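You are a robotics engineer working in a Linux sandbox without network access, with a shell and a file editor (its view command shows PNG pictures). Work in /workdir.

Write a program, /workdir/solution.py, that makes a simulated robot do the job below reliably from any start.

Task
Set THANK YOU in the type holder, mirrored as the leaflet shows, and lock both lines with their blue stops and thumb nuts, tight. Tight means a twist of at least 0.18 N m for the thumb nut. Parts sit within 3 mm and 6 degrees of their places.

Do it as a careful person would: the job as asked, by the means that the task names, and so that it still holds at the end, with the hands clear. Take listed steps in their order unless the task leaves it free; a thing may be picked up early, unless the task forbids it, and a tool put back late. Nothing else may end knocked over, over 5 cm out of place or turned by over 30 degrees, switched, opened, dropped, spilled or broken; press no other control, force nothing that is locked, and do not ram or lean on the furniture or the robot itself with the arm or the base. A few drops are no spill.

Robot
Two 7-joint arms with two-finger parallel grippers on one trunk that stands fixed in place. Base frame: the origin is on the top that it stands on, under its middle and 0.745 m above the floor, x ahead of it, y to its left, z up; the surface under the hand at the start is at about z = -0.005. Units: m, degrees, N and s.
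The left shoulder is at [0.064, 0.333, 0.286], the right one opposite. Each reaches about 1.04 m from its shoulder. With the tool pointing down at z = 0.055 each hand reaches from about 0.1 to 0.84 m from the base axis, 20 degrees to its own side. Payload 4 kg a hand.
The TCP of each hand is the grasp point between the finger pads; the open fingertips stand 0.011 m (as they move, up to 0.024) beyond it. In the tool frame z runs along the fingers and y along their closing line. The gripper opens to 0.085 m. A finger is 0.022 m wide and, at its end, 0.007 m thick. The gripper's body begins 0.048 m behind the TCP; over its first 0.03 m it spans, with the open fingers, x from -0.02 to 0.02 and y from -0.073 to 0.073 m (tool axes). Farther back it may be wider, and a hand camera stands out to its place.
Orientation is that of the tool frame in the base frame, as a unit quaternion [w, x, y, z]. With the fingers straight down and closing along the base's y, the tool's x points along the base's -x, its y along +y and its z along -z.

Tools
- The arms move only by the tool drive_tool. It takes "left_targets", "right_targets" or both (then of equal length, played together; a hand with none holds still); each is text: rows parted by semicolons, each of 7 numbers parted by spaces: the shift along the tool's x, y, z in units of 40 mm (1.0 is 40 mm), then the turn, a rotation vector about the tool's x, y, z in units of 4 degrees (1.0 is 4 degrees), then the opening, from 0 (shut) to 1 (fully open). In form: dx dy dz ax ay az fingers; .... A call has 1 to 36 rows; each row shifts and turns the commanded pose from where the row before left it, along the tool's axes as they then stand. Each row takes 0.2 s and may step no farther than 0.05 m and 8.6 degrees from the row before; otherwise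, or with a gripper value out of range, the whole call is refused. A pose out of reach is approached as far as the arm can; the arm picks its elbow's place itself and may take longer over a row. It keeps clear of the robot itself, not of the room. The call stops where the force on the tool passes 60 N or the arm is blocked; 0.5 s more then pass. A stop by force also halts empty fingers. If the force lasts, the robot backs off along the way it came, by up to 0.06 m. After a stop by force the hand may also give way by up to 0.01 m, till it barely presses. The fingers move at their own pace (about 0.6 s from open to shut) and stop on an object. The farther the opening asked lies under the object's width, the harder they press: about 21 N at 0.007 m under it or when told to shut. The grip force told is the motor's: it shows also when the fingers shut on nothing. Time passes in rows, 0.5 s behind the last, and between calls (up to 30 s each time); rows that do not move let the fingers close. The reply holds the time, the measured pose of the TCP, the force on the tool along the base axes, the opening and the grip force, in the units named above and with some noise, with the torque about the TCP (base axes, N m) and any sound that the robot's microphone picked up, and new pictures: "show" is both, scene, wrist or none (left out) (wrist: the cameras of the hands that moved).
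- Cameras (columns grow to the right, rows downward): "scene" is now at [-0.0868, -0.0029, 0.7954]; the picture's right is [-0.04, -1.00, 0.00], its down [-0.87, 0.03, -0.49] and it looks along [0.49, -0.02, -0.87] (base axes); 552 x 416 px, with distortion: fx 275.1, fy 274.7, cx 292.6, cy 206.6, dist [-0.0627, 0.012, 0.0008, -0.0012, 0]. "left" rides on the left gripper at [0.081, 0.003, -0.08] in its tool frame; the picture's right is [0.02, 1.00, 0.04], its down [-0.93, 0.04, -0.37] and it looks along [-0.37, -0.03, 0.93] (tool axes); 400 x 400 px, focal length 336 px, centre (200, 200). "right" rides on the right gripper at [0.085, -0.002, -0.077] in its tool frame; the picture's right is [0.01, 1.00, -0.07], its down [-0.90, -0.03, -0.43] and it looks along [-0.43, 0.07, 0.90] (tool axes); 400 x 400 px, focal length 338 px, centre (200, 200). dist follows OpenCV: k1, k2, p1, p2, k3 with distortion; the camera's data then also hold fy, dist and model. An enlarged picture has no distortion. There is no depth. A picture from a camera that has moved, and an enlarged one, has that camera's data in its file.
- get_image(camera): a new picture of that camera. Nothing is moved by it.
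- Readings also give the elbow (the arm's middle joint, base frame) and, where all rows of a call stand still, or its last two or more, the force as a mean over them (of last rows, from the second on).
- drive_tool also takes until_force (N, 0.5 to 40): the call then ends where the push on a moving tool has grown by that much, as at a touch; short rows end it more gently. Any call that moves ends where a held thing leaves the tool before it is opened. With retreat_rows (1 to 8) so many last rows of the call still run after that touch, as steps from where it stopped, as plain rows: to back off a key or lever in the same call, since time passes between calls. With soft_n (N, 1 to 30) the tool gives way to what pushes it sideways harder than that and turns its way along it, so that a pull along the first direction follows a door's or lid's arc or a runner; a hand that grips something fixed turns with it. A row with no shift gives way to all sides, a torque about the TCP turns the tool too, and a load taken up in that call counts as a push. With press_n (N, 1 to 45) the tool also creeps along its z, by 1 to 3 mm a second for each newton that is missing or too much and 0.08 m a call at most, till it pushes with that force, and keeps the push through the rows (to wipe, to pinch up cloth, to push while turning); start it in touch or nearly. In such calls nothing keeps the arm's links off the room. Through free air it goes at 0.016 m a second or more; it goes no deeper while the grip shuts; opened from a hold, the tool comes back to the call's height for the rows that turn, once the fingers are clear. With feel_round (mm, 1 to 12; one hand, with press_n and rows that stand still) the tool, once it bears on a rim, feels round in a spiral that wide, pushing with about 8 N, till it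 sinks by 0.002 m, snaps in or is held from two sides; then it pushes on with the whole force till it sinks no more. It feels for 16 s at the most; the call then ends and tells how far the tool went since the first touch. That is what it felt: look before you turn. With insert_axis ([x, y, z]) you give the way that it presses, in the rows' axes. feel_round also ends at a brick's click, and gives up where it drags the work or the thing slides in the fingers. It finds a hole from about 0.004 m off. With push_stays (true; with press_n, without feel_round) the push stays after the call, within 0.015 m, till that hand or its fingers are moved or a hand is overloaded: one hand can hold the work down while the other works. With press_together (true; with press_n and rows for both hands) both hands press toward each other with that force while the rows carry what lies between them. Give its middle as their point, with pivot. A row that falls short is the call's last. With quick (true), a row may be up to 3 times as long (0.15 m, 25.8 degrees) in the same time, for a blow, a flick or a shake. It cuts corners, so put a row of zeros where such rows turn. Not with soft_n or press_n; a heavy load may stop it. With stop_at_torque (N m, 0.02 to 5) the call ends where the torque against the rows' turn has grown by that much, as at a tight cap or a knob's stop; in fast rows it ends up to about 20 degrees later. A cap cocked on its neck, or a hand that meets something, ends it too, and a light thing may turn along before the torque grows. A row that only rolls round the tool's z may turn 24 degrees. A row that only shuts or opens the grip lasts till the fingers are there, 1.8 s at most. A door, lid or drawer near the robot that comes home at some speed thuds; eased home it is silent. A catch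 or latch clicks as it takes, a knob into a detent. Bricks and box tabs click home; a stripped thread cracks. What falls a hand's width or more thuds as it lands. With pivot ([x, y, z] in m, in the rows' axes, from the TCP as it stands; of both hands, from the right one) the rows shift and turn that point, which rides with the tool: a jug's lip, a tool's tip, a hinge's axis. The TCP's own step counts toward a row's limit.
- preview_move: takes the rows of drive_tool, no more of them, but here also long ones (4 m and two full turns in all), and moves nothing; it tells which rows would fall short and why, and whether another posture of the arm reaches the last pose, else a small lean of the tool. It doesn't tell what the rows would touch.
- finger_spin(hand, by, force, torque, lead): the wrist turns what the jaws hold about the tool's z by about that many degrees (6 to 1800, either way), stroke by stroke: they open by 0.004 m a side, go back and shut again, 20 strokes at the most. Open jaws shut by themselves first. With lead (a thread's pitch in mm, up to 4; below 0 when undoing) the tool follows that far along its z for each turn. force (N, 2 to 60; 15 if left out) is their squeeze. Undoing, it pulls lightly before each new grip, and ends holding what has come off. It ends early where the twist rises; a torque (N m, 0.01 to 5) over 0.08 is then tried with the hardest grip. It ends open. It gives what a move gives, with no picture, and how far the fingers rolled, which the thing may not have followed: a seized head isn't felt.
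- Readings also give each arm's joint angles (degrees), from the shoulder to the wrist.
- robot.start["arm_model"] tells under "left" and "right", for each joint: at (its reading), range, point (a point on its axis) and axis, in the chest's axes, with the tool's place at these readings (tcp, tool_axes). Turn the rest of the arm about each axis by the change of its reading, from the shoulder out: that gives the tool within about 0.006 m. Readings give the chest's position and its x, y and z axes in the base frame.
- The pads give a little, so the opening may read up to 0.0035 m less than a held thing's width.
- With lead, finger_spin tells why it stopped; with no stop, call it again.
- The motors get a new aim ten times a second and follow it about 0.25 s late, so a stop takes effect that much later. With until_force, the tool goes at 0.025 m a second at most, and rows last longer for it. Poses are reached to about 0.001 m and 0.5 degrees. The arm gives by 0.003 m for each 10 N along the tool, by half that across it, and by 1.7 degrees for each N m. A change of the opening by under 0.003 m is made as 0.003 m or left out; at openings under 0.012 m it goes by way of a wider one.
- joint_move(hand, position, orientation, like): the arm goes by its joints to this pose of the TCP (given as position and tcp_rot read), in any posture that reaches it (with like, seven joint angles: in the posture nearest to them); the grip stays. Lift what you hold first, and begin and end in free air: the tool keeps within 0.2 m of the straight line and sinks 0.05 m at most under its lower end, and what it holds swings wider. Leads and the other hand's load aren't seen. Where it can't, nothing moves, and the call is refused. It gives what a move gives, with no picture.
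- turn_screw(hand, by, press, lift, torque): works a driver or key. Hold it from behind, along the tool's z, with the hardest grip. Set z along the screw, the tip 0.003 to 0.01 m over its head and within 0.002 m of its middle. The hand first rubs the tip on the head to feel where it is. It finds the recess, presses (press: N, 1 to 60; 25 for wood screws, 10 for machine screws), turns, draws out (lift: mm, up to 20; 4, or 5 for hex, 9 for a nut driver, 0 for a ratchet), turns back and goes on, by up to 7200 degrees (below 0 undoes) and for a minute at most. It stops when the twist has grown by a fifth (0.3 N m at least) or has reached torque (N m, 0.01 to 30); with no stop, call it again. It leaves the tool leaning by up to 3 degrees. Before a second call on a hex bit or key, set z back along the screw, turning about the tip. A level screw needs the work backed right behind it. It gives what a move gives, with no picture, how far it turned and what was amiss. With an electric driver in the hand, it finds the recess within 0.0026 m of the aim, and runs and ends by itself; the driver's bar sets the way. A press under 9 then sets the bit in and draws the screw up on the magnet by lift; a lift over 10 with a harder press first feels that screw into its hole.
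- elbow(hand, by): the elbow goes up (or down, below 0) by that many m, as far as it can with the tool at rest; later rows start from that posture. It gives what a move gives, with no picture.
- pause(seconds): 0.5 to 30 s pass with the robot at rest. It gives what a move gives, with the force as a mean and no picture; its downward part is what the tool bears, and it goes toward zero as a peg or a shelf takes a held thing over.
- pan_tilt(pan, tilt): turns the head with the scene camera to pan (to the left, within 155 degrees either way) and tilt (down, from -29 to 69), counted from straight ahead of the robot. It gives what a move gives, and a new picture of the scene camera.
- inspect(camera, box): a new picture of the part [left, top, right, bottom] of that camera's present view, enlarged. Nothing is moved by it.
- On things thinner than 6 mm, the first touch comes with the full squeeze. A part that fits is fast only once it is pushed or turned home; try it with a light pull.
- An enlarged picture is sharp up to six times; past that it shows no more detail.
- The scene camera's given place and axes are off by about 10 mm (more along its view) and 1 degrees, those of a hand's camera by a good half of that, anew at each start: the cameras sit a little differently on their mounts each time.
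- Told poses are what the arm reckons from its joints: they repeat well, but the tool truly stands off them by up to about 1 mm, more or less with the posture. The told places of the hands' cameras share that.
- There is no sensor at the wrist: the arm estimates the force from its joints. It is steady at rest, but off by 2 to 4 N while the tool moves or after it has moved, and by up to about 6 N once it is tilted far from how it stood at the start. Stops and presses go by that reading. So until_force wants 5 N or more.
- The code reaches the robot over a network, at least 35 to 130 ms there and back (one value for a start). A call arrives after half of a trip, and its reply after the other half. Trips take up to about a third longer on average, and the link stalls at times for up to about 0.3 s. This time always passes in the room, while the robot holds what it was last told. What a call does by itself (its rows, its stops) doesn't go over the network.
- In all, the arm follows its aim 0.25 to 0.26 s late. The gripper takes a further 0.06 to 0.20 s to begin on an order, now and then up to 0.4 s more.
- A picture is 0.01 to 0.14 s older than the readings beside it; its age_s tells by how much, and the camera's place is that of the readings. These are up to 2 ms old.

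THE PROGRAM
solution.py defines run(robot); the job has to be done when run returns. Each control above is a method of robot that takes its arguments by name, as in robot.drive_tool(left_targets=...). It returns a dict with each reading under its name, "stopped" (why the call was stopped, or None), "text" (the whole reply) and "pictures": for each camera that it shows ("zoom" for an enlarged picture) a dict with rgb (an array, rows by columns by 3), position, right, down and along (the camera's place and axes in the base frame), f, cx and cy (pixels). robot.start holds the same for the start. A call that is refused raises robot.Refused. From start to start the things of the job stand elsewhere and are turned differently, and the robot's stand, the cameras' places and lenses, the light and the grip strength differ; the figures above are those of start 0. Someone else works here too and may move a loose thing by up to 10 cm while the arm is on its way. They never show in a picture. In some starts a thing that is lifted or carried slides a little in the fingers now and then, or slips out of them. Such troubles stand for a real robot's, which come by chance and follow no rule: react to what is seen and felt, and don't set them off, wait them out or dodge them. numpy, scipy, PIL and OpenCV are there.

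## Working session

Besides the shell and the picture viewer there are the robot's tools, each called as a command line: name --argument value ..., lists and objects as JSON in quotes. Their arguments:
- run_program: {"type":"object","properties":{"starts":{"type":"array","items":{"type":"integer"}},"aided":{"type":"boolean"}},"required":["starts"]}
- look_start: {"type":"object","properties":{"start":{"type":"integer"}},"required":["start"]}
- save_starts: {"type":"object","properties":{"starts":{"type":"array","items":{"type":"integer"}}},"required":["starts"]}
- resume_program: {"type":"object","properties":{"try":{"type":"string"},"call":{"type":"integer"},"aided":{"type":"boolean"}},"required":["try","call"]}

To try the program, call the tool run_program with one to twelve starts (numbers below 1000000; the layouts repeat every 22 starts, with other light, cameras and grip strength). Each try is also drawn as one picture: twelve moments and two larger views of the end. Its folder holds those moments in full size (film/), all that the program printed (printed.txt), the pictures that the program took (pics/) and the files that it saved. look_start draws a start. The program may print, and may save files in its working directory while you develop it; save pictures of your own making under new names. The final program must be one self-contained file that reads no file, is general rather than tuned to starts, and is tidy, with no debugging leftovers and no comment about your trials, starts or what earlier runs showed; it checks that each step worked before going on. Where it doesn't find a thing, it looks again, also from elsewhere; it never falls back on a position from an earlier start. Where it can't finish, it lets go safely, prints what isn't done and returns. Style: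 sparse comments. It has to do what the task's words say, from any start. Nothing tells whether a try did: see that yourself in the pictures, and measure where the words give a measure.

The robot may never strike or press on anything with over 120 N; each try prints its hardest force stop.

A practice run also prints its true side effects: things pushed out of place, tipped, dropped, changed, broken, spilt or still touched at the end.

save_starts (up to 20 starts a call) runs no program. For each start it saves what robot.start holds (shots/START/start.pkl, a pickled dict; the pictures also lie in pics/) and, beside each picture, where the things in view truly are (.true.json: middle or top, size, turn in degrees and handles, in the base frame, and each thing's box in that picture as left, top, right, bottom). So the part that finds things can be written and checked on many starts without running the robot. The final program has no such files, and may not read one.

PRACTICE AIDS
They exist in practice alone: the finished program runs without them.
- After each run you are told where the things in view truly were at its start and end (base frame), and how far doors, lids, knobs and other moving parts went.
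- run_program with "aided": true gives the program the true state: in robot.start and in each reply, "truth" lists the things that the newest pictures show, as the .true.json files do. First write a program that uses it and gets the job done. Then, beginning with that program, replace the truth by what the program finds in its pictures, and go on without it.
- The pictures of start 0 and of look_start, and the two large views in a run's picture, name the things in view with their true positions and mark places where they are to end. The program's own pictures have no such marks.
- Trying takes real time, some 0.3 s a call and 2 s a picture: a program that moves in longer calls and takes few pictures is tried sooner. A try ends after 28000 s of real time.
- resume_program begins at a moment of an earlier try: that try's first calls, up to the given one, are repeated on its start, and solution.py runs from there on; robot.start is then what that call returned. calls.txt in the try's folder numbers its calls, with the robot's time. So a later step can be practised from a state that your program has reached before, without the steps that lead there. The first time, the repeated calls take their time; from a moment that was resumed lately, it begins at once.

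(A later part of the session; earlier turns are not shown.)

```bash
cd /workdir && cat dev/src/d_*.py dev/src/e_*.py
```

```text
def strokes_along(lines, spacing):
    """Cuts polylines into short strokes; each is its middle and a point a little farther on."""
    strokes = []
    for line in lines:
        for start, end in itertools.pairwise(np.asarray(line, float)):
            count = max(1, round(length(end - start) / spacing))
            middles = start + np.outer((np.arange(count) + 0.5) / count, end - start)
            strokes.append(np.stack([middles, middles + 0.1 * spacing * unit(end - start)], 1))
    return np.concatenate(strokes)


def nearest_edges(view, strokes, senses, reach):
    """For strokes in pixels: the normal, the way along it to an edge, and its contrast."""
    tangent = unit(strokes[:, 1] - strokes[:, 0])
    normal = np.column_stack([tangent[:, 1], -tangent[:, 0]])
    offsets = np.arange(-reach - 1, reach + 1.25, 0.5)
    line = strokes[:, :1] + offsets[:, None] * normal[:, None]
    profile = sum(sample(view.tones(0.9), line + s * tangent[:, None]) for s in (-2, 0, 2)) / 3
    change = profile[:, 2:] - profile[:, :-2]
    strength = np.where(senses[:, None] == 0, length(change) / np.sqrt(3), senses[:, None] * change.mean(-1))
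    offsets = offsets[2:-2]
    before, middle, after = strength[:, :-2], strength[:, 1:-1], strength[:, 2:]
    peaks = np.where((middle >= before) & (middle >= after), np.maximum(middle, 0), 0)
    best = np.argmax(np.sqrt(peaks.clip(0, 0.1)) * np.exp(-0.5 * (offsets / reach) ** 2), 1)
    pick = np.arange(len(best)), best
    bend = np.minimum(before[pick] - 2 * middle[pick] + after[pick], -1e-6)
    offset = offsets[best] + np.clip(0.25 * (before[pick] - after[pick]) / bend, -0.25, 0.25)
    return normal, offset, peaks[pick]


def clearness(contrast):
    return np.clip((contrast - 0.006) / 0.016, 0, 1)


class Model:
    """The edges that a thing shows. A stroke's sense is +1 if its left is the brighter side,
    -1 if its right is, and 0 if either may be."""

    def __init__(self, lines_by_sense, spacing, scale, boxes=()):
        groups = {sense: strokes_along(lines, spacing) for sense, lines in lines_by_sense.items()}
        self.strokes = np.concatenate(list(groups.values())) * scale * MM
        self.spacing = spacing * scale * MM
        self.senses = np.repeat(list(groups), [len(group) for group in groups.values()])
        self.boxes = [(frame(pose[:3, 3] * scale * MM, pose[:3, :3]), half * scale * MM)
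                      for pose, half in boxes]

    def facing(self, view, pose):
        return ~screened(self.strokes[:, 0], (view.eye - pose[:3, 3]) @ pose[:3, :3], self.boxes)

    def match(self, view, pose, reach):
        """The strokes that a picture shows, their pixels, and the edges next to them."""
        seen = self.facing(view, pose) & view.sees(apply(pose, self.strokes[:, 0]))
        seen[:2] |= seen.sum() < 2
        pixels = view.project(apply(pose, self.strokes[seen]))
        return self.strokes[seen, 0], pixels[:, 0], *nearest_edges(view, pixels, self.senses[seen], reach)

    def rate(self, views, pose):
        shares, merit = [], 0.0
        for view in views:
            _, pixels, _, offset, contrast = self.match(view, pose, 3)
            spacing = self.spacing * view.pixels_per_m(pose[:3, 3])
            own = 1 / np.sum(np.clip(1 - length(pixels[:, None] - pixels) / spacing, 0, 1), 1)
            hit = clearness(contrast) * np.clip(2.2 - abs(offset), 0, 1)
            shares.append(own @ hit / max(own.sum(), 20))
            merit += own @ (hit * np.clip(0.5 + 6 * contrast, 0, 1) - 0.3 * (1 - hit))
        return Sighting(self, pose, min(shares), merit)

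    def fit(self, views, pose, spreads, reaches=(6, 4, 3, 2), axes=np.eye(3)):
        """Moves the model onto the edges in the pictures. The spreads tell how far it is
        expected to shift (mm) along the axes and to turn (degrees) about them."""
        spreads = np.concatenate([np.multiply(spreads[:3], MM), np.radians(spreads[3:])])
        pivot = frame(pose[:3, 3], axes)
        inner, values = inverse(pivot) @ pose, np.zeros(6)
        for reach in reaches:
            poses = np.array([pivot @ nudge((values + 1e-3 * step) * spreads) @ inner
                              for step in np.eye(7, 6, -1)])
            equations = []
            for view in views:
                points, pixels, normal, offset, contrast = self.match(view, poses[0], reach)
                slopes = np.sum((view.project(apply(poses[1:], points)) - pixels) * normal, -1).T / 1e-3
                equations.append((slopes, offset, clearness(contrast)))
            slopes, offset, weight = map(np.concatenate, zip(*equations))
            change = np.zeros(6)
            for width in (reach, reach / 2, reach / 3):
                trust = weight / (1 + ((offset - slopes @ change) / width) ** 2) ** 2
                change = np.linalg.solve(slopes.T @ (slopes * trust[:, None]) + np.eye(6),
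                                         slopes.T @ (offset * trust) - values)
            values = values + change
        return self.rate(views, pivot @ nudge(values * spreads) @ inner)


@dataclass(eq=False)
class Sighting:
    """A model at a pose, with the share of it that lies on edges and how much edge it explains."""

    shape: Model
    pose: np.ndarray
    share: float = 1.0
    merit: float = 0.0
    legible: bool = True
    circled: bool = False
    relays: int = 0

    @property
    def place(self):
        return self.pose[:3, 3]


def merit_of(sighting):
    return sighting.merit


class EdgeMap:
    """How clear an edge of each direction is at each pixel, for searching round a point."""

    DIRECTIONS = 12

    def __init__(self, view, point, radius):
        density = view.pixels_per_m(point)
        self.view, self.shrink = view, min(0.7, 1300 / density)
        self.reach = int(radius * density * self.shrink) + 1
        tones = cv2.resize(view.tones(0.7 / self.shrink), None, fx=self.shrink, fy=self.shrink)
        across, down = (cv2.Sobel(tones, -1, *order) / 8 for order in ((1, 0), (0, 1)))
        angles = np.arange(self.DIRECTIONS) * np.pi / self.DIRECTIONS
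        slopes = np.stack([length(across * np.cos(a) + down * np.sin(a)) for a in angles])
        steepest = slopes.max(0)
        sharp = steepest - cv2.morphologyEx(steepest, cv2.MORPH_OPEN, np.ones((7, 7)))
        maps = sharp ** 2 / (sharp ** 2 + 0.03 ** 2) * (slopes / (steepest + 1e-9)) ** 8
        margin, side = self.reach + 1, 2 * self.reach + 1
        maps = np.pad(maps.astype(np.float32), ((0, 0), (margin, margin), (margin, margin)))
        self.windows = np.lib.stride_tricks.sliding_window_view(maps, (side, side), (1, 2))

    def slide(self, shape, pose, normal=Z):
        """Slides a model within a plane to where it lies on edges best."""
        view, place = self.view, pose[:3, 3]
        strokes = view.project(apply(pose, shape.strokes[shape.facing(view, pose)]))
        angles = bearing(strokes[:, 1] - strokes[:, 0]) + 90
        k = np.rint(angles * self.DIRECTIONS / 180).astype(int) % self.DIRECTIONS
        cells = np.rint((strokes[:, 0] + 0.5) * self.shrink + 0.5).astype(int)
        u, v = np.clip(cells, 0, np.array(self.windows.shape[2:0:-1]) - 1).T
        clarity = self.windows[k, v, u].sum(0) / max(len(k), 1)
        row, column = np.unravel_index(np.argmax(clarity), clarity.shape)
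        ray = view.rays(view.project(place) + (np.array([column, row]) - self.reach) / self.shrink)
        place = view.eye + ray * ((place - view.eye) @ normal) / (ray @ normal)
        return Sighting(shape, frame(place, pose[:3, :3]), 0, (clarity.max() - 0.15) * len(k) ** 0.4)


# ---------------------------------------------------------------- the holder
# Its frame lies on its top, between the channels' closed ends; x points away from the studs
# and y toward the first line. Sizes are nominal, in mm, and are scaled to what is seen.

CHANNEL_Y, CHANNEL_WIDTH, CHANNEL_LENGTH, CHANNEL_DEPTH = (24.5, -24.5), 22.8, 162.7, 7.0
CHAMFER_WIDTH, CHAMFER_DEPTH = 1.0, 1.8
STUD_X, STUD_TOP = (-130.1, -115.3), 14.0
BODY_X, BODY_Y, BODY_HEIGHT = (-171.15, 8.45), (-49.0, 49.0), 18.3
FLANGE_X, FLANGE_Y = (-185.0, 22.0), (-39.0, 39.0)
LABEL_X, LABEL_Y = (-91.85, -9.85), (-5.85, 5.85)
HOLDER_MIDDLE = np.array([-79 * MM, 0, 0])
USUAL_SCALE = 0.97


def outline(xs, ys, z, margin=0):
    xs, ys = np.add(xs, (-margin, margin)), np.add(ys, (-margin, margin))
    return [(xs[i], ys[j], z) for i, j in ((0, 0), (1, 0), (1, 1), (0, 1), (0, 0))]


def holder_model(scale):
    channels = [((-CHANNEL_LENGTH, 0), (y - CHANNEL_WIDTH / 2, y + CHANNEL_WIDTH / 2)) for y in CHANNEL_Y]
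    lines = {-1: [outline(*channel, -CHAMFER_DEPTH) for channel in channels],
             0: [outline(*channel, 0, CHAMFER_WIDTH) for channel in channels] + [outline(BODY_X, BODY_Y, 0)],
             1: [outline(LABEL_X, LABEL_Y, 0.2)]}
    boxes = [box(BODY_X, BODY_Y, (-BODY_HEIGHT, -CHAMFER_DEPTH)), box(FLANGE_X, FLANGE_Y, (-BODY_HEIGHT, -7))]
    boxes += [box((x - 3, x + 3), (y - 3, y + 3), (0, STUD_TOP)) for x, y in zip(STUD_X, CHANNEL_Y)]
    return Model(lines, 2.0, scale, boxes)


def pad_model(gap):
    """The grey strips that the finger pads turn toward the hand's camera, in the tool frame."""
    y, tip = gap / 2 / MM, tip_reach(gap) / MM
    strips = [np.roll(outline(ys, (tip - 36.1, tip - 2), 10.7), 1, 1)
              for ys in ((y + 1.6, y + 6.9), (-y - 6.9, -y - 1.6))]
    return Model({sense: [strip[k:k + 2] for strip in strips for k in (sense, sense + 2)]
                  for sense in (0, 1)}, 0.8, 1.0)


def holder_shades(points):
    """Rough brightness of the holder and the table round it."""
    x, y = points[..., 0] / MM / USUAL_SCALE, abs(points[..., 1]) / MM / USUAL_SCALE
    channel = (-CHANNEL_LENGTH, 0), CHANNEL_Y[0] + CHANNEL_WIDTH * np.array([-0.5, 0.5])
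    shade = np.ones(x.shape, np.float32)
    for xs, ys, value in ((FLANGE_X, FLANGE_Y, 0.1), (BODY_X, BODY_Y, 0.4), (*channel, 0), (LABEL_X, LABEL_Y, 1.2)):
        shade[(x > xs[0]) & (x < xs[1]) & (y > ys[0]) & (y < ys[1])] = value
    return shade


def spot_holder(view, centre, half, step):
    """The likeliest poses of the holder within a square of the table, as (likeness, pose)."""
    def band(image):
        return cv2.GaussianBlur(image, (0, 0), 1) - cv2.GaussianBlur(image, (0, 0), 0.02 / step)

    grid = level_grid(centre, half + 0.12, step)
    colours, inside = view.rectified(grid)
    tone = band(np.log(colours.astype(np.float32).mean(-1) + 40)) * inside
    patch = level_grid([0, 0, 0], 0.12, step)
    headings = np.arange(0, 360, 4)
    likeness = np.stack([
        cv2.matchTemplate(tone, band(holder_shades(patch @ turn(Z, heading) + HOLDER_MIDDLE)),
                          cv2.TM_CCOEFF_NORMED) for heading in headings])
    edge = len(patch) // 2
    middles = grid[edge:, edge:][:likeness.shape[1], :likeness.shape[2]]
    likeness *= view.shows(view.project(middles))
    found = []
    for _ in range(3):
        k, row, column = np.unravel_index(np.argmax(likeness), likeness.shape)
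        pose = frame(middles[row, column], turn(Z, headings[k])) @ frame(-HOLDER_MIDDLE)
        found.append((float(likeness[k, row, column]), pose))
        likeness[:, length(middles - middles[row, column]) < 0.08] = 0
    return found


def track_holder(view, model, pose):
    """The holder as one picture shows it, from a pose that may be off by 3 cm."""
    middle = apply(pose, HOLDER_MIDDLE)
    edges = EdgeMap(view, middle, 0.03)
    starts = [edges.slide(model, shifted(pose, (view.eye - middle) * share)).pose for share in (-0.05, 0, 0.05)]
    return max((model.fit([view], start, [15, 15, 15, 3, 3, 4], (8, 6, 5, 4, 3, 2)) for start in starts),
               key=merit_of)


def fit_camera(sightings, holder, scale, holder_known, finger=None):
    """The error of a hand camera's mount, and the holder's pose and scale, from pairs of a picture
    and the holder as it shows there. `finger` is one point as told and as seen, in the camera's axes."""
    marks, seen = holder_model(1.0).strokes[::6, 0], []
    for view, sighting in sightings:
        points = apply(sighting.pose, sighting.shape.strokes[::6, 0])
        seen.append((view, marks[view.sees(points)], view.project(points[view.sees(points)])))
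    doubt = [1.5 * MM] * 3 + [0, 0, 0.003, 0] if holder_known else [0.03] * 3 + [0, 0, 0.1, 0.1]
    spreads = np.array([8 * MM] * 3 + [0.015] * 3 + doubt + ([0.4 * MM] * 3 + [8e-4] * 3) * len(seen))

    def misses(scaled):
        values, rows = scaled * spreads, [scaled]
        for (view, points, pixels), slack in zip(seen, values[13:].reshape(-1, 6)):
            view.correct(nudge(values) @ nudge(slack))
            drawn = view.project(apply(holder @ nudge(values[6:]), points * (scale + values[12])))
            rows.append((drawn - pixels).ravel() / 0.4)
        if finger:
            rows.append(np.cross(apply(inverse(nudge(values)), finger[0]), unit(finger[1])) / (0.08 * MM))
        return np.concatenate(rows)

    values = least_squares(misses, np.zeros(len(spreads)), loss="soft_l1", f_scale=2).x * spreads
    return nudge(values), holder @ nudge(values[6:]), scale + values[12]


def finger_offset(view, tool, gap):
    """Where the finger pads seem to be off their place, in the tool's axes."""
    pads, bare = pad_model(gap), view.behind([], keep=False)
    start = EdgeMap(bare, tool[:3, 3], 6 * MM).slide(pads, tool, tool[:3, 0]).pose
    return apply(inverse(tool), pads.fit([bare], start, [0, 3, 3, 0, 0, 0], axes=tool[:3, :3]).place)
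```

```bash
cd /workdir && cat dev/src/f_*.py dev/src/g_*.py
```

```text
# ---------------------------------------------------------------- the parts
# Sizes are nominal, in mm. A part's frame lies in its middle, with the holder's axes when set.

BODY_DEPTH, TYPE_HEIGHT, RELIEF, BLOCK_HEIGHT = 21.5, 22.0, 1.6, 19.0
STOP_LENGTH, STOP_HEAD, STOP_PLATE, STOP_HOLE = 46.5, 14.1, 8.0, -11.3
NUT_RADIUS, NUT_HEIGHT = 12.3, 12.0
BLOCK_WIDTHS = {"short spacing block": 10.0, "long spacing block": 26.0}

# Width and clockwise outline of each letter; outlines that start at x = 0 are mirrored there.
LETTERS = {
    "T": (15.2, "0,8 6,8 6,5 1.5,5 1.5,-8 0,-8"),
    "H": (16.6, "0,1.5 4.1,1.5 4.1,7.9 7.1,7.9 7.1,-7.9 4.1,-7.9 4.1,-1.5 0,-1.5"),
    "A": (18.8, "0,8 1.4,8 8.6,-8.1 5.3,-8.1 3.8,-5 0,-5; 0,-2 2.5,-2 0,3.6"),
    "N": (17.4, "7.6,7.9 7.6,-7.9 4.55,-7.9 4.55,3.3 -4.3,-7.9 -7.6,-7.9 -7.6,7.9 -4.55,7.9 "
                "-4.55,-3.3 4.3,7.9 7.6,7.9"),
    "K": (16.2, "7,7.9 7,-7.9 3.9,-7.9 3.9,-3 1.7,-1 -3.6,-8.1 -7.5,-8.1 -0.4,1.2 -7.7,8.1 "
                "-3.1,8.1 3.9,1.3 3.9,7.9 7,7.9"),
    "Y": (18.0, "0,1.5 5,8.1 7.9,8.1 7.9,6.8 1.55,-1.7 1.55,-8 0,-8"),
    "O": (18.4, "0,8.1 3,7.7 5.6,6.45 7.4,4.5 8.1,2.1 8.1,-2.1 7.4,-4.5 5.6,-6.45 3,-7.7 0,-8.1; "
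                "0,-5.05 2.2,-4.7 3.7,-4 5,-2.3 5,2.3 3.7,4 2.2,4.7 0,5.05"),
    "U": (17.0, "0,-4.9 1.7,-4.65 3.2,-3.85 4.4,-2.2 4.4,8 7.4,8 7.4,-2.2 6.75,-4.35 5.25,-6.15 "
                "2.8,-7.6 0,-8"),
}
LINES = (["short spacing block", *"THANK"], ["long spacing block", *"YOU"])
UPRIGHT = np.eye(3)
ON_A_SIDE = [turn(X, 90), turn(Y, 90), turn(X, -90), turn(Y, -90)]


def prism(profile):
    """The edges of a profile (x, z) drawn out to the depth of the type."""
    front, back = ([(x, y, z) for x, z in profile + profile[:1]] for y in (-BODY_DEPTH / 2, BODY_DEPTH / 2))
    return [front, back, *zip(front[1:], back[1:])]


def circle(x, z, radius):
    return turn(Z, np.linspace(0, 360, int(4 * radius) + 1)) @ [radius, 0, z] + x * X


class Shape(Model):
    """A kind of part: also how it can rest, and the turns that leave it looking the same."""

    def __init__(self, name, colour, lines, boxes, rests, symmetries, scale):
        super().__init__(lines, 1.6, scale, boxes)
        self.name, self.colour, self.rests = name, colour, rests
        self.symmetries = frame(axes=symmetries)
        self.hull = np.concatenate([apply(middle, half * CUBE) for middle, half in self.boxes])
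        self.half = self.hull.max(0)

    def foot(self, pose):
        return apply(pose, self.hull)[..., 2].min(-1)

    def has_colour(self, view, pose):
        inside = np.concatenate([apply(middle, half * CUBE * 0.6) for middle, half in self.boxes])
        red, green, blue = view.rectified(apply(pose, inside)[None])[0][0].T + 4.0
        warmth = np.log(red / blue)
        if self.colour == "blue":
            return np.median(warmth) < -0.35
        if self.colour == "brass":
            return np.percentile(warmth, 85) > 0.55
        return -0.3 < np.percentile(warmth, 25) < 0.5


def make_shapes(scale):
    def block(width, height):
        x, z = width / 2, height / 2
        return prism([(-x, -z), (x, -z), (x, z), (-x, z)]), [box((-x, x), across, (-z, z))]

    across, shapes = (-BODY_DEPTH / 2, BODY_DEPTH / 2), []
    for name, (width, text) in LETTERS.items():
        glyph = [np.array([[*point.split(","), TYPE_HEIGHT / 2 + RELIEF] for point in line.split()], float)
                 for line in text.split(";")]
        glyph += [line[::-1] * [-1, 1, 1] for line in glyph if line[0, 0] == 0]
        edges, boxes = block(width, TYPE_HEIGHT)
        turns = turn(Z, [0, 180] if name in "HNO" else [0])
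        rests = [UPRIGHT, *ON_A_SIDE[:4 // len(turns)], turn(X, 180)]
        shapes.append(Shape(name, "brass", {0: edges, -1: glyph}, boxes, rests, turns, scale))
    for name, width in BLOCK_WIDTHS.items():
        edges, boxes = block(width, BLOCK_HEIGHT)
        turns = [UPRIGHT, turn(Z, 180), turn(X, 180), turn(Y, 180)]
        shapes.append(Shape(name, "grey", {0: edges}, boxes, [UPRIGHT, *ON_A_SIDE[:2]], turns, scale))

    x, z = STOP_LENGTH / 2, BLOCK_HEIGHT / 2
    neck, plate = x - STOP_HEAD, STOP_PLATE - z
    edges = prism([(-x, -z), (x, -z), (x, z), (neck, z), (neck, plate), (-x, plate)])
    edges += [circle(STOP_HOLE, level, 3.7) for level in (plate, -z)]
    boxes = [box((neck, x), across, (-z, z)), box((-x, x), across, (-z, plate))]
    shapes.append(Shape("stop", "blue", {0: edges}, boxes, [UPRIGHT, *ON_A_SIDE, turn(Y, 199)], [UPRIGHT], scale))

    z = NUT_HEIGHT / 2
    edges = [circle(0, level, radius) for level in (z, -z) for radius in (11.7, 3.9)]
    x, y, _ = turn(Z, 11.25) @ (NUT_RADIUS * X)
    boxes = [box((-x, x), (-y, y), (-z, z), frame(axes=axes)) for axes in turn(Z, np.arange(8) * 22.5)]
    shapes.append(Shape("nut", "grey", {0: edges}, boxes, [UPRIGHT, ON_A_SIDE[1]],
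                        turn(Z, np.arange(0, 360, 30)), scale))
    return {shape.name: shape for shape in shapes}


def settle(shape, views, pose, reaches=(7, 7, 5, 4, 3, 2)):
    """Fits a part from a rough pose: flat on a face, unless it clearly leans."""
    up = max(((rest @ twin[:3, :3])[2] for rest in shape.rests for twin in shape.symmetries),
             key=lambda axis: axis @ pose[2, :3])
    righting = Rotation.align_vectors([Z], [pose[:3, :3] @ up])[0].as_matrix()
    flat = shape.fit(views, frame(pose[:3, 3], righting @ pose[:3, :3]), [5, 5, 4, 0, 0, 6], reaches)
    leaning = shape.fit(views, pose, [5, 5, 4, 8, 8, 6], reaches)
    clearly = leaning.merit > 1.1 * flat.merit and up @ leaning.pose[2, :3] < np.cos(np.radians(4))
    return leaning if clearly else flat


def recognise(views, point, shapes, expected=None):
    """The part whose middle is near a point in close-ups, or None."""
    view = views[0]
    edges = EdgeMap(view, point, 16 * MM)

    def guesses(shape, rest):
        repeats = sum(rest[2] @ twin[:3, :3] @ rest[2] > 0.99 for twin in shape.symmetries)
        poses = frame(point, turn(Z, np.arange(0, 360 / repeats, 6)) @ rest)
        tried = [edges.slide(shape, pose) for pose in poses]
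        merits = np.array([guess.merit for guess in tried])
        peaks = np.flatnonzero(merits >= ndimage.maximum_filter1d(merits, 5, mode="wrap"))
        return [tried[k] for k in peaks if shape.has_colour(view, tried[k].pose)]

    def fitted(guess, favour=1.0):
        part = settle(guess.shape, [view], guess.pose)
        if len(views) > 1:
            part = settle(guess.shape, views, part.pose)
        part.merit *= favour * (1.12 if part.pose[2, 2] > 0.99 else 1)
        part.legible = part.shape.colour != "brass" or unit(view.eye - part.place) @ part.pose[:3, 2] > 0.3
        likely = part.shape.has_colour(view, part.pose) and abs(part.place[2] - point[2]) < 25 * MM
        return [part] if likely else []

    found = []
    if expected:
        found = fitted(edges.slide(expected.shape, expected.pose), 1.1)
        for part in found:
            part.legible |= expected.legible
    for rests, number in ((slice(1), 6), (slice(1, None), 24)):
        if found and max(found, key=merit_of).share > 0.9:
            break
        ranked = [guess for shape in shapes for rest in shape.rests[rests] for guess in guesses(shape, rest)]
        for guess in sorted(ranked, key=merit_of)[-number:]:
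            found += fitted(guess)
    best = max(found, key=merit_of, default=None)
    return best if best and best.share > 0.62 else None


# ---------------------------------------------------------------- the surroundings

LEAFLET_LEAN, LEAFLET_ASPECT = 30.0, 0.73
BOARD_HEIGHT, TALLEST = 8.5 * MM, 0.3


def small_things(view, point):
    """Points at the height of the given one where something of a part's size stands out."""
    density = view.pixels_per_m(point)
    ground = cv2.medianBlur(view.rgb, 2 * int(0.035 * density) + 1)
    oddness = length(view.tones(0.9) - np.log(ground + np.float32(40)))
    bulk = cv2.GaussianBlur(np.clip(oddness / 0.15 - 0.7, 0, 1), (0, 0), 0.007 * density)
    peaks = (bulk >= ndimage.maximum_filter(bulk, int(0.03 * density))) & (bulk > 0.3)
    pixels = np.argwhere(peaks)[np.argsort(-bulk[peaks]), ::-1]
    return view.at_height(view.eye + view.rays(pixels), point[2])


class TableMap:
    """Where round the holder the table has been seen bare, and where the type board lies."""

    STEP = 0.01

    def __init__(self, centre):
        self.cells = level_grid(centre, 0.66, self.STEP)
        self.range = length(self.cells - centre)
        self.bare, self.brown = np.zeros((2, *self.range.shape), bool)

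    def update(self, view):
        seen = view.sees(self.cells)
        known = seen & (self.bare if self.bare.any() else abs(self.range - 0.17) < 0.05)
        if known.sum() < 60:
            return
        tones = sample(view.tones(1.5), view.project(self.cells))
        red, green, blue = np.moveaxis(tones - np.median(tones[known], 0), -1, 0)
        plain = (abs(red - green) < 0.05) & (abs(blue - green) < 0.08) & (abs(green) < 0.4)
        self.bare[seen] = plain[seen]
        self.brown[seen] = ((red - green > 0.08) & (red - blue > 0.1))[seen]

    def room(self):
        """How far the bare table reaches round each cell."""
        return ndimage.distance_transform_edt(self.bare) * self.STEP

    def board(self):
        labels, count = ndimage.label(ndimage.binary_opening(self.brown & (self.range < 0.5), np.ones((4, 4))))
        boxes = []
        for label in range(1, count + 1):
            patch = self.cells[labels == label]
            middle, sides, heading = cv2.minAreaRect(patch[:, :2].astype(np.float32))
            if 0.07 < max(sides) < 0.3:
                x, y = np.array(sides) / 2 + 2 * MM
                pose = frame([*middle, patch[0, 2]], turn(Z, heading))
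                boxes.append(box((-x, x), (-y, y), (0, BOARD_HEIGHT + MM), pose))
        return boxes


def printed_points(views):
    """Points in space whose marks are recognised in two of the pictures."""
    sift, points = cv2.SIFT_create(contrastThreshold=0.02), [np.zeros((0, 3))]
    marks = [(view, *sift.detectAndCompute(cv2.cvtColor(view.rgb, cv2.COLOR_RGB2GRAY), None)) for view in views]
    for (one, spots, looks), (two, others, likes) in itertools.combinations(marks, 2):
        if min(len(spots), len(others)) < 2 or length(one.eye - two.eye) < 0.04:
            continue
        pairs = [(spots[a.queryIdx].pt, others[a.trainIdx].pt)
                 for a, b in cv2.BFMatcher().knnMatch(looks, likes, k=2) if a.distance < 0.75 * b.distance]
        pairs = np.reshape(pairs, (-1, 2, 2))
        first, second = one.rays(pairs[:, 0]), two.rays(pairs[:, 1])
        normal = np.cross(first, second)
        reach = np.sum(np.cross(two.eye - one.eye, second) * normal, 1) / np.sum(normal ** 2, 1)
        meet = (abs(unit(normal) @ (two.eye - one.eye)) < 6 * MM) & (reach > 0.16)
        points.append((one.eye + first * reach[:, None])[meet])
    return np.concatenate(points)


def find_leaflet(views, table):
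    """The leaflet's frame (in the middle of its foot, x along it, y up the sheet) and width."""
    points = printed_points(views) - table * Z
    points = points[(points[:, 2] > 0.03) & (points[:, 2] < 0.33)]
    if len(points) < 25:
        return None
    sheets = turn(Z, np.arange(0, 360, 1.0)) @ turn(X, 90 - LEAFLET_LEAN)
    depths = sheets[:, :, 2] @ points.T
    middles = np.median(depths, 1, keepdims=True)
    support = np.exp(-((depths - middles) / 0.006) ** 2)
    best = np.argmax(support.sum(1))
    if support[best].sum() < 20:
        return None
    along, up, normal = sheets[best].T
    sheet = frame(middles[best] * (normal - up * normal[2] / up[2]) + table * Z, sheets[best])
    marks = points[support[best] > 0.3] @ along

    # The sheet is ruled into four by two panels under a title.
    xs, ys = np.median(marks) + np.arange(-0.45, 0.45, 2 * MM), np.arange(0.02, 0.4, 2 * MM)
    grid = apply(sheet, np.stack(np.broadcast_arrays(xs, ys[:, None], 0), -1))
    tones = [sample(view.tones(0.9), view.project(grid)) for view in views]
    seen = np.array([view.sees(grid) for view in views])

    def ruled(order, within, axis):
        slopes = np.clip([length(cv2.Sobel(tone, -1, *order)) / 0.4 for tone in tones], 0, 1)
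        clarity = np.sum(slopes * within, (0, axis)) / (within.sum((0, axis)) + 20)
        clarity = ndimage.gaussian_filter1d(clarity, 2)
        return clarity - ndimage.median_filter(clarity, 21)

    columns = ruled((1, 0), seen & (ys[:, None] < 0.27), 1)
    rows = ruled((0, 1), seen & (abs(xs - np.median(marks)) < 0.2), 2)
    middle, width = (v.reshape(-1, 1) for v in np.meshgrid(xs[100:-100:2], np.arange(0.33, 0.52, 0.004)))
    score = (np.interp(middle + width * np.linspace(-0.49, 0.49, 5), xs, columns) @ [2, 1, 1, 1, 2]
             + np.interp(width * [0.335, LEAFLET_ASPECT], ys, rows) @ [1, 2]
             + 6 * np.mean(abs(marks - middle) < width / 2, 1))
    return sheet @ frame(middle[np.argmax(score)] * X), width[np.argmax(score), 0]


def leaflet_boxes(sheet, width):
    """The sheet, and the stand behind it."""
    half, height = width / 2 + 0.012, width * LEAFLET_ASPECT + 0.015
    flat = sheet @ frame(axes=turn(X, LEAFLET_LEAN - 90))
    return [box((-half, half), (0, height), (-0.012, 0.002), sheet),
            box((-half + 0.012, half - 0.012), (0.005, 0.46 * width), (0, 0.005), flat)]

# ---------------------------------------------------------------- motion

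CRUISE = 0.12


class Setback(Exception):
    """A step did not work; it may be tried again."""


class Arm:
    """One arm, with the pose last commanded (aim) and its latest readings."""

    def __init__(self, robot, side):
        self.robot, self.side = robot, side
        self.sign = 1 if side == "left" else -1
        self.base = np.array(robot.start["arm_model"][side]["point"][0]) * [1, 1, 0]
        self.read(robot.start)
        self.aim, self.gap = self.pose, min(self.opening, FULL_GAP)
        picture = robot.start["pictures"].get(side) or robot.get_image(camera=side)["pictures"][side]
        self.lens = View(picture)
        self.told_mount = inverse(self.pose) @ self.lens.told
        self.fix = np.eye(4)
        self.holder = None
        self.readings = 1

    def read(self, reply):
        def reading(name):
            return np.array(reply[f"{self.side}_{name}"], float)

        axes = Rotation.from_quat(np.roll(reading("tcp_rot"), -1)).as_matrix()
        self.pose = frame(reading("position"), axes)
        self.force, self.torque = reading("wrist_force"), reading("ft_torque")
        self.joints, self.elbow = reading("joint angles"), reading("elbow")
        self.opening = float(reading("opening"))
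        return reply

    def mount(self):
        return self.told_mount @ self.fix

    def rods(self):
        shoulder = self.base + SHOULDER_Z * Z
        wrist = apply(self.pose, -HAND * Z)
        return [(shoulder, self.elbow, 0.062), (self.elbow, wrist, 0.06),
                (wrist, apply(self.pose, -0.04 * Z), 0.09)]

    def rows(self, poses, step, swing):
        """Rows that lead from the aim through the poses, and the pose after each row."""
        rows, stations, here = [], [], self.aim
        for goal in poses:
            way = goal[:3, 3] - here[:3, 3]
            spin = Rotation.from_matrix(here[:3, :3].T @ goal[:3, :3]).as_rotvec()
            count = int(np.ceil(max(length(way) / step, np.degrees(length(spin)) / swing, 1)))
            for _ in range(count):
                shift = here[:3, :3].T @ way / count
                numbers = [*shift / 0.04, *np.degrees(spin) / count / 4, self.gap / FULL_GAP]
                rows.append(" ".join(f"{number:.5f}" for number in numbers))
                here = here @ nudge([*shift, *spin / count])
                stations.append(here)
        return rows, stations

    def drive(self, poses, step=0.035, swing=7.5, gap=None, touching=False, **options):
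        """Drives through the poses, and gives the reason if the robot stopped early."""
        if gap is not None:
            self.gap = float(np.clip(gap, 0, FULL_GAP))
        rows, stations = self.rows(poses, step, swing)
        for first in range(0, len(rows), 36):
            targets = {f"{self.side}_targets": ";".join(rows[first:first + 36])}
            reply = self.read(self.robot.drive_tool(**targets, **options))
            self.aim = stations[first:first + 36][-1]
            if reply["stopped"] or "press_n" in options:
                self.aim, self.readings = self.pose, 1
                if not options:
                    raise Setback(reply["stopped"])
                return reply["stopped"]
            if touching:
                continue
            miss = self.pose[:3, 3] - self.aim[:3, 3]
            if length(miss) > 4 * MM or angle_between(self.pose, self.aim) > 2:
                self.aim, self.readings = self.pose, 1
                raise Setback(f"the {self.side} arm fell short by {length(miss) / MM:.0f} mm")
            # The robot keeps its own aim; in free air ours is drawn toward it by the readings.
            spin = Rotation.from_matrix(self.aim[:3, :3].T @ self.pose[:3, :3]).as_rotvec()
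            self.readings = min(self.readings + 1, 5)
            self.aim = shifted(self.aim, miss / self.readings) @ nudge([0, 0, 0, *spin / self.readings])
        return None

    def set_gap(self, gap):
        self.drive([self.aim] * 2, gap=gap, touching=True)

    def raise_elbow(self):
        if abs(self.joints[2]) > 20:
            rise = elbow_up(self.base, self.pose)[1][2] - self.elbow[2]
            if rise > 0.01:
                with suppress(self.robot.Refused):
                    self.read(self.robot.elbow(hand=self.side, by=rise))

    def take_posture(self, tool):
        """Goes by the joints to a pose, in the posture that the plans reckon with."""
        like = elbow_up(self.base, tool)[0] * [-self.sign, 1, 1, 1, self.sign, 1, self.sign]
        orientation = np.roll(Rotation.from_matrix(tool[:3, :3]).as_quat(), 1)
        reply = self.read(self.robot.joint_move(hand=self.side, position=tool[:3, 3].tolist(),
                                                orientation=orientation.tolist(), like=like.tolist()))
        self.aim = self.pose if reply["stopped"] else tool

    def photo(self):
        picture = self.robot.get_image(camera=self.side)["pictures"][self.side]
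        return View(picture, self.fix, hand_screens(self.pose, self.opening))

    def close_up(self, point, radius=0.045):
        """An enlarged picture of the ball of that radius round a point."""
        lens = self.lens
        lens.told = self.pose @ self.told_mount
        lens.correct(self.fix)
        half = int(np.clip(radius * lens.pixels_per_m(point), lens.width / 12 + 1, lens.width / 2))
        u, v = np.clip(lens.project(point), half, lens.width - half).astype(int).tolist()
        reply = self.robot.inspect(camera=self.side, box=[u - half, v - half, u + half, v + half])
        return View(reply["pictures"]["zoom"], self.fix, hand_screens(self.pose, self.opening))


def plan_route(base, start, goal, obstacles, gap, load=None):
    """The lowest clear way that rises from the start, swings round and sinks to the goal."""
    first, last = to_polar(base, start), to_polar(base, goal)
    change = abs(last - first)
    sweep = max(change[0] + length(change[3:5]), abs((last - first)[0] + (last - first)[5]))
    count = int(max(sweep / 7, length(goal[:3, 3] - start[:3, 3]) / 0.03)) + 2
    shares = np.linspace(0, 1, count)
    tips = finger_balls(gap) if load is None else np.concatenate([finger_balls(gap), load])

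    def clearance(tools):
        return np.minimum(obstacles.arm_clearance(base, tools, gap), obstacles.clearance(tools, tips))

    def climb(a, b):
        return np.linspace(a, b, int(abs(b[2] - a[2]) / 0.03) + 2)[1:-1]

    needed = min(0.02, clearance(np.stack([start, goal])).min() - 2 * MM)
    low = min(first[2], last[2])
    if length((goal - start)[:2, 3]) > 0.06:
        low = max(low, obstacles.table + CRUISE * (obstacles.table < 0.1))
    detours = itertools.product((0, 0.03, 0.07, 0.12, 0.2, 0.28), (0, -0.06, 0.06, -0.14, 0.14, -0.25))
    for lift, bulge in sorted(detours, key=lambda detour: detour[0] + abs(detour[1])):
        across = first + np.outer(shares, last - first)
        across[:, 1] += bulge * np.sqrt(np.sin(np.pi * shares).clip(0))
        across[:, 2] = np.maximum(across[:, 2], low + lift)
        polar = np.concatenate([climb(first, across[0]), across, climb(across[-1], last)])
        tools = from_polar(base, polar)
        inner = np.minimum(length(polar - first), length(polar - last)) > 1e-9
        bent = abs(elbow_up(base, tools)[0][:, 5]) > 115
        if not np.any(inner & (bent | (clearance(tools) < needed))):
            return [*tools[inner], goal]
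    return None


def viewpoints(arm, target, distance):
    """Tool poses of many headings and leans from which the hand's camera looks at a point."""
    leans = [np.eye(3)] + [turn(turn(Z, side) @ X, lean)
                           for lean in (14, 28, 42) for side in range(0, 360, 45)]
    headings = pointing_down(bearing(target - arm.base) + np.arange(-140, 141, 20))
    axes = (np.array(leans)[:, None] @ headings).reshape(-1, 3, 3)
    return frame(target - axes @ apply(arm.mount(), distance * unit(Z - 0.08 * Y)), axes)
```

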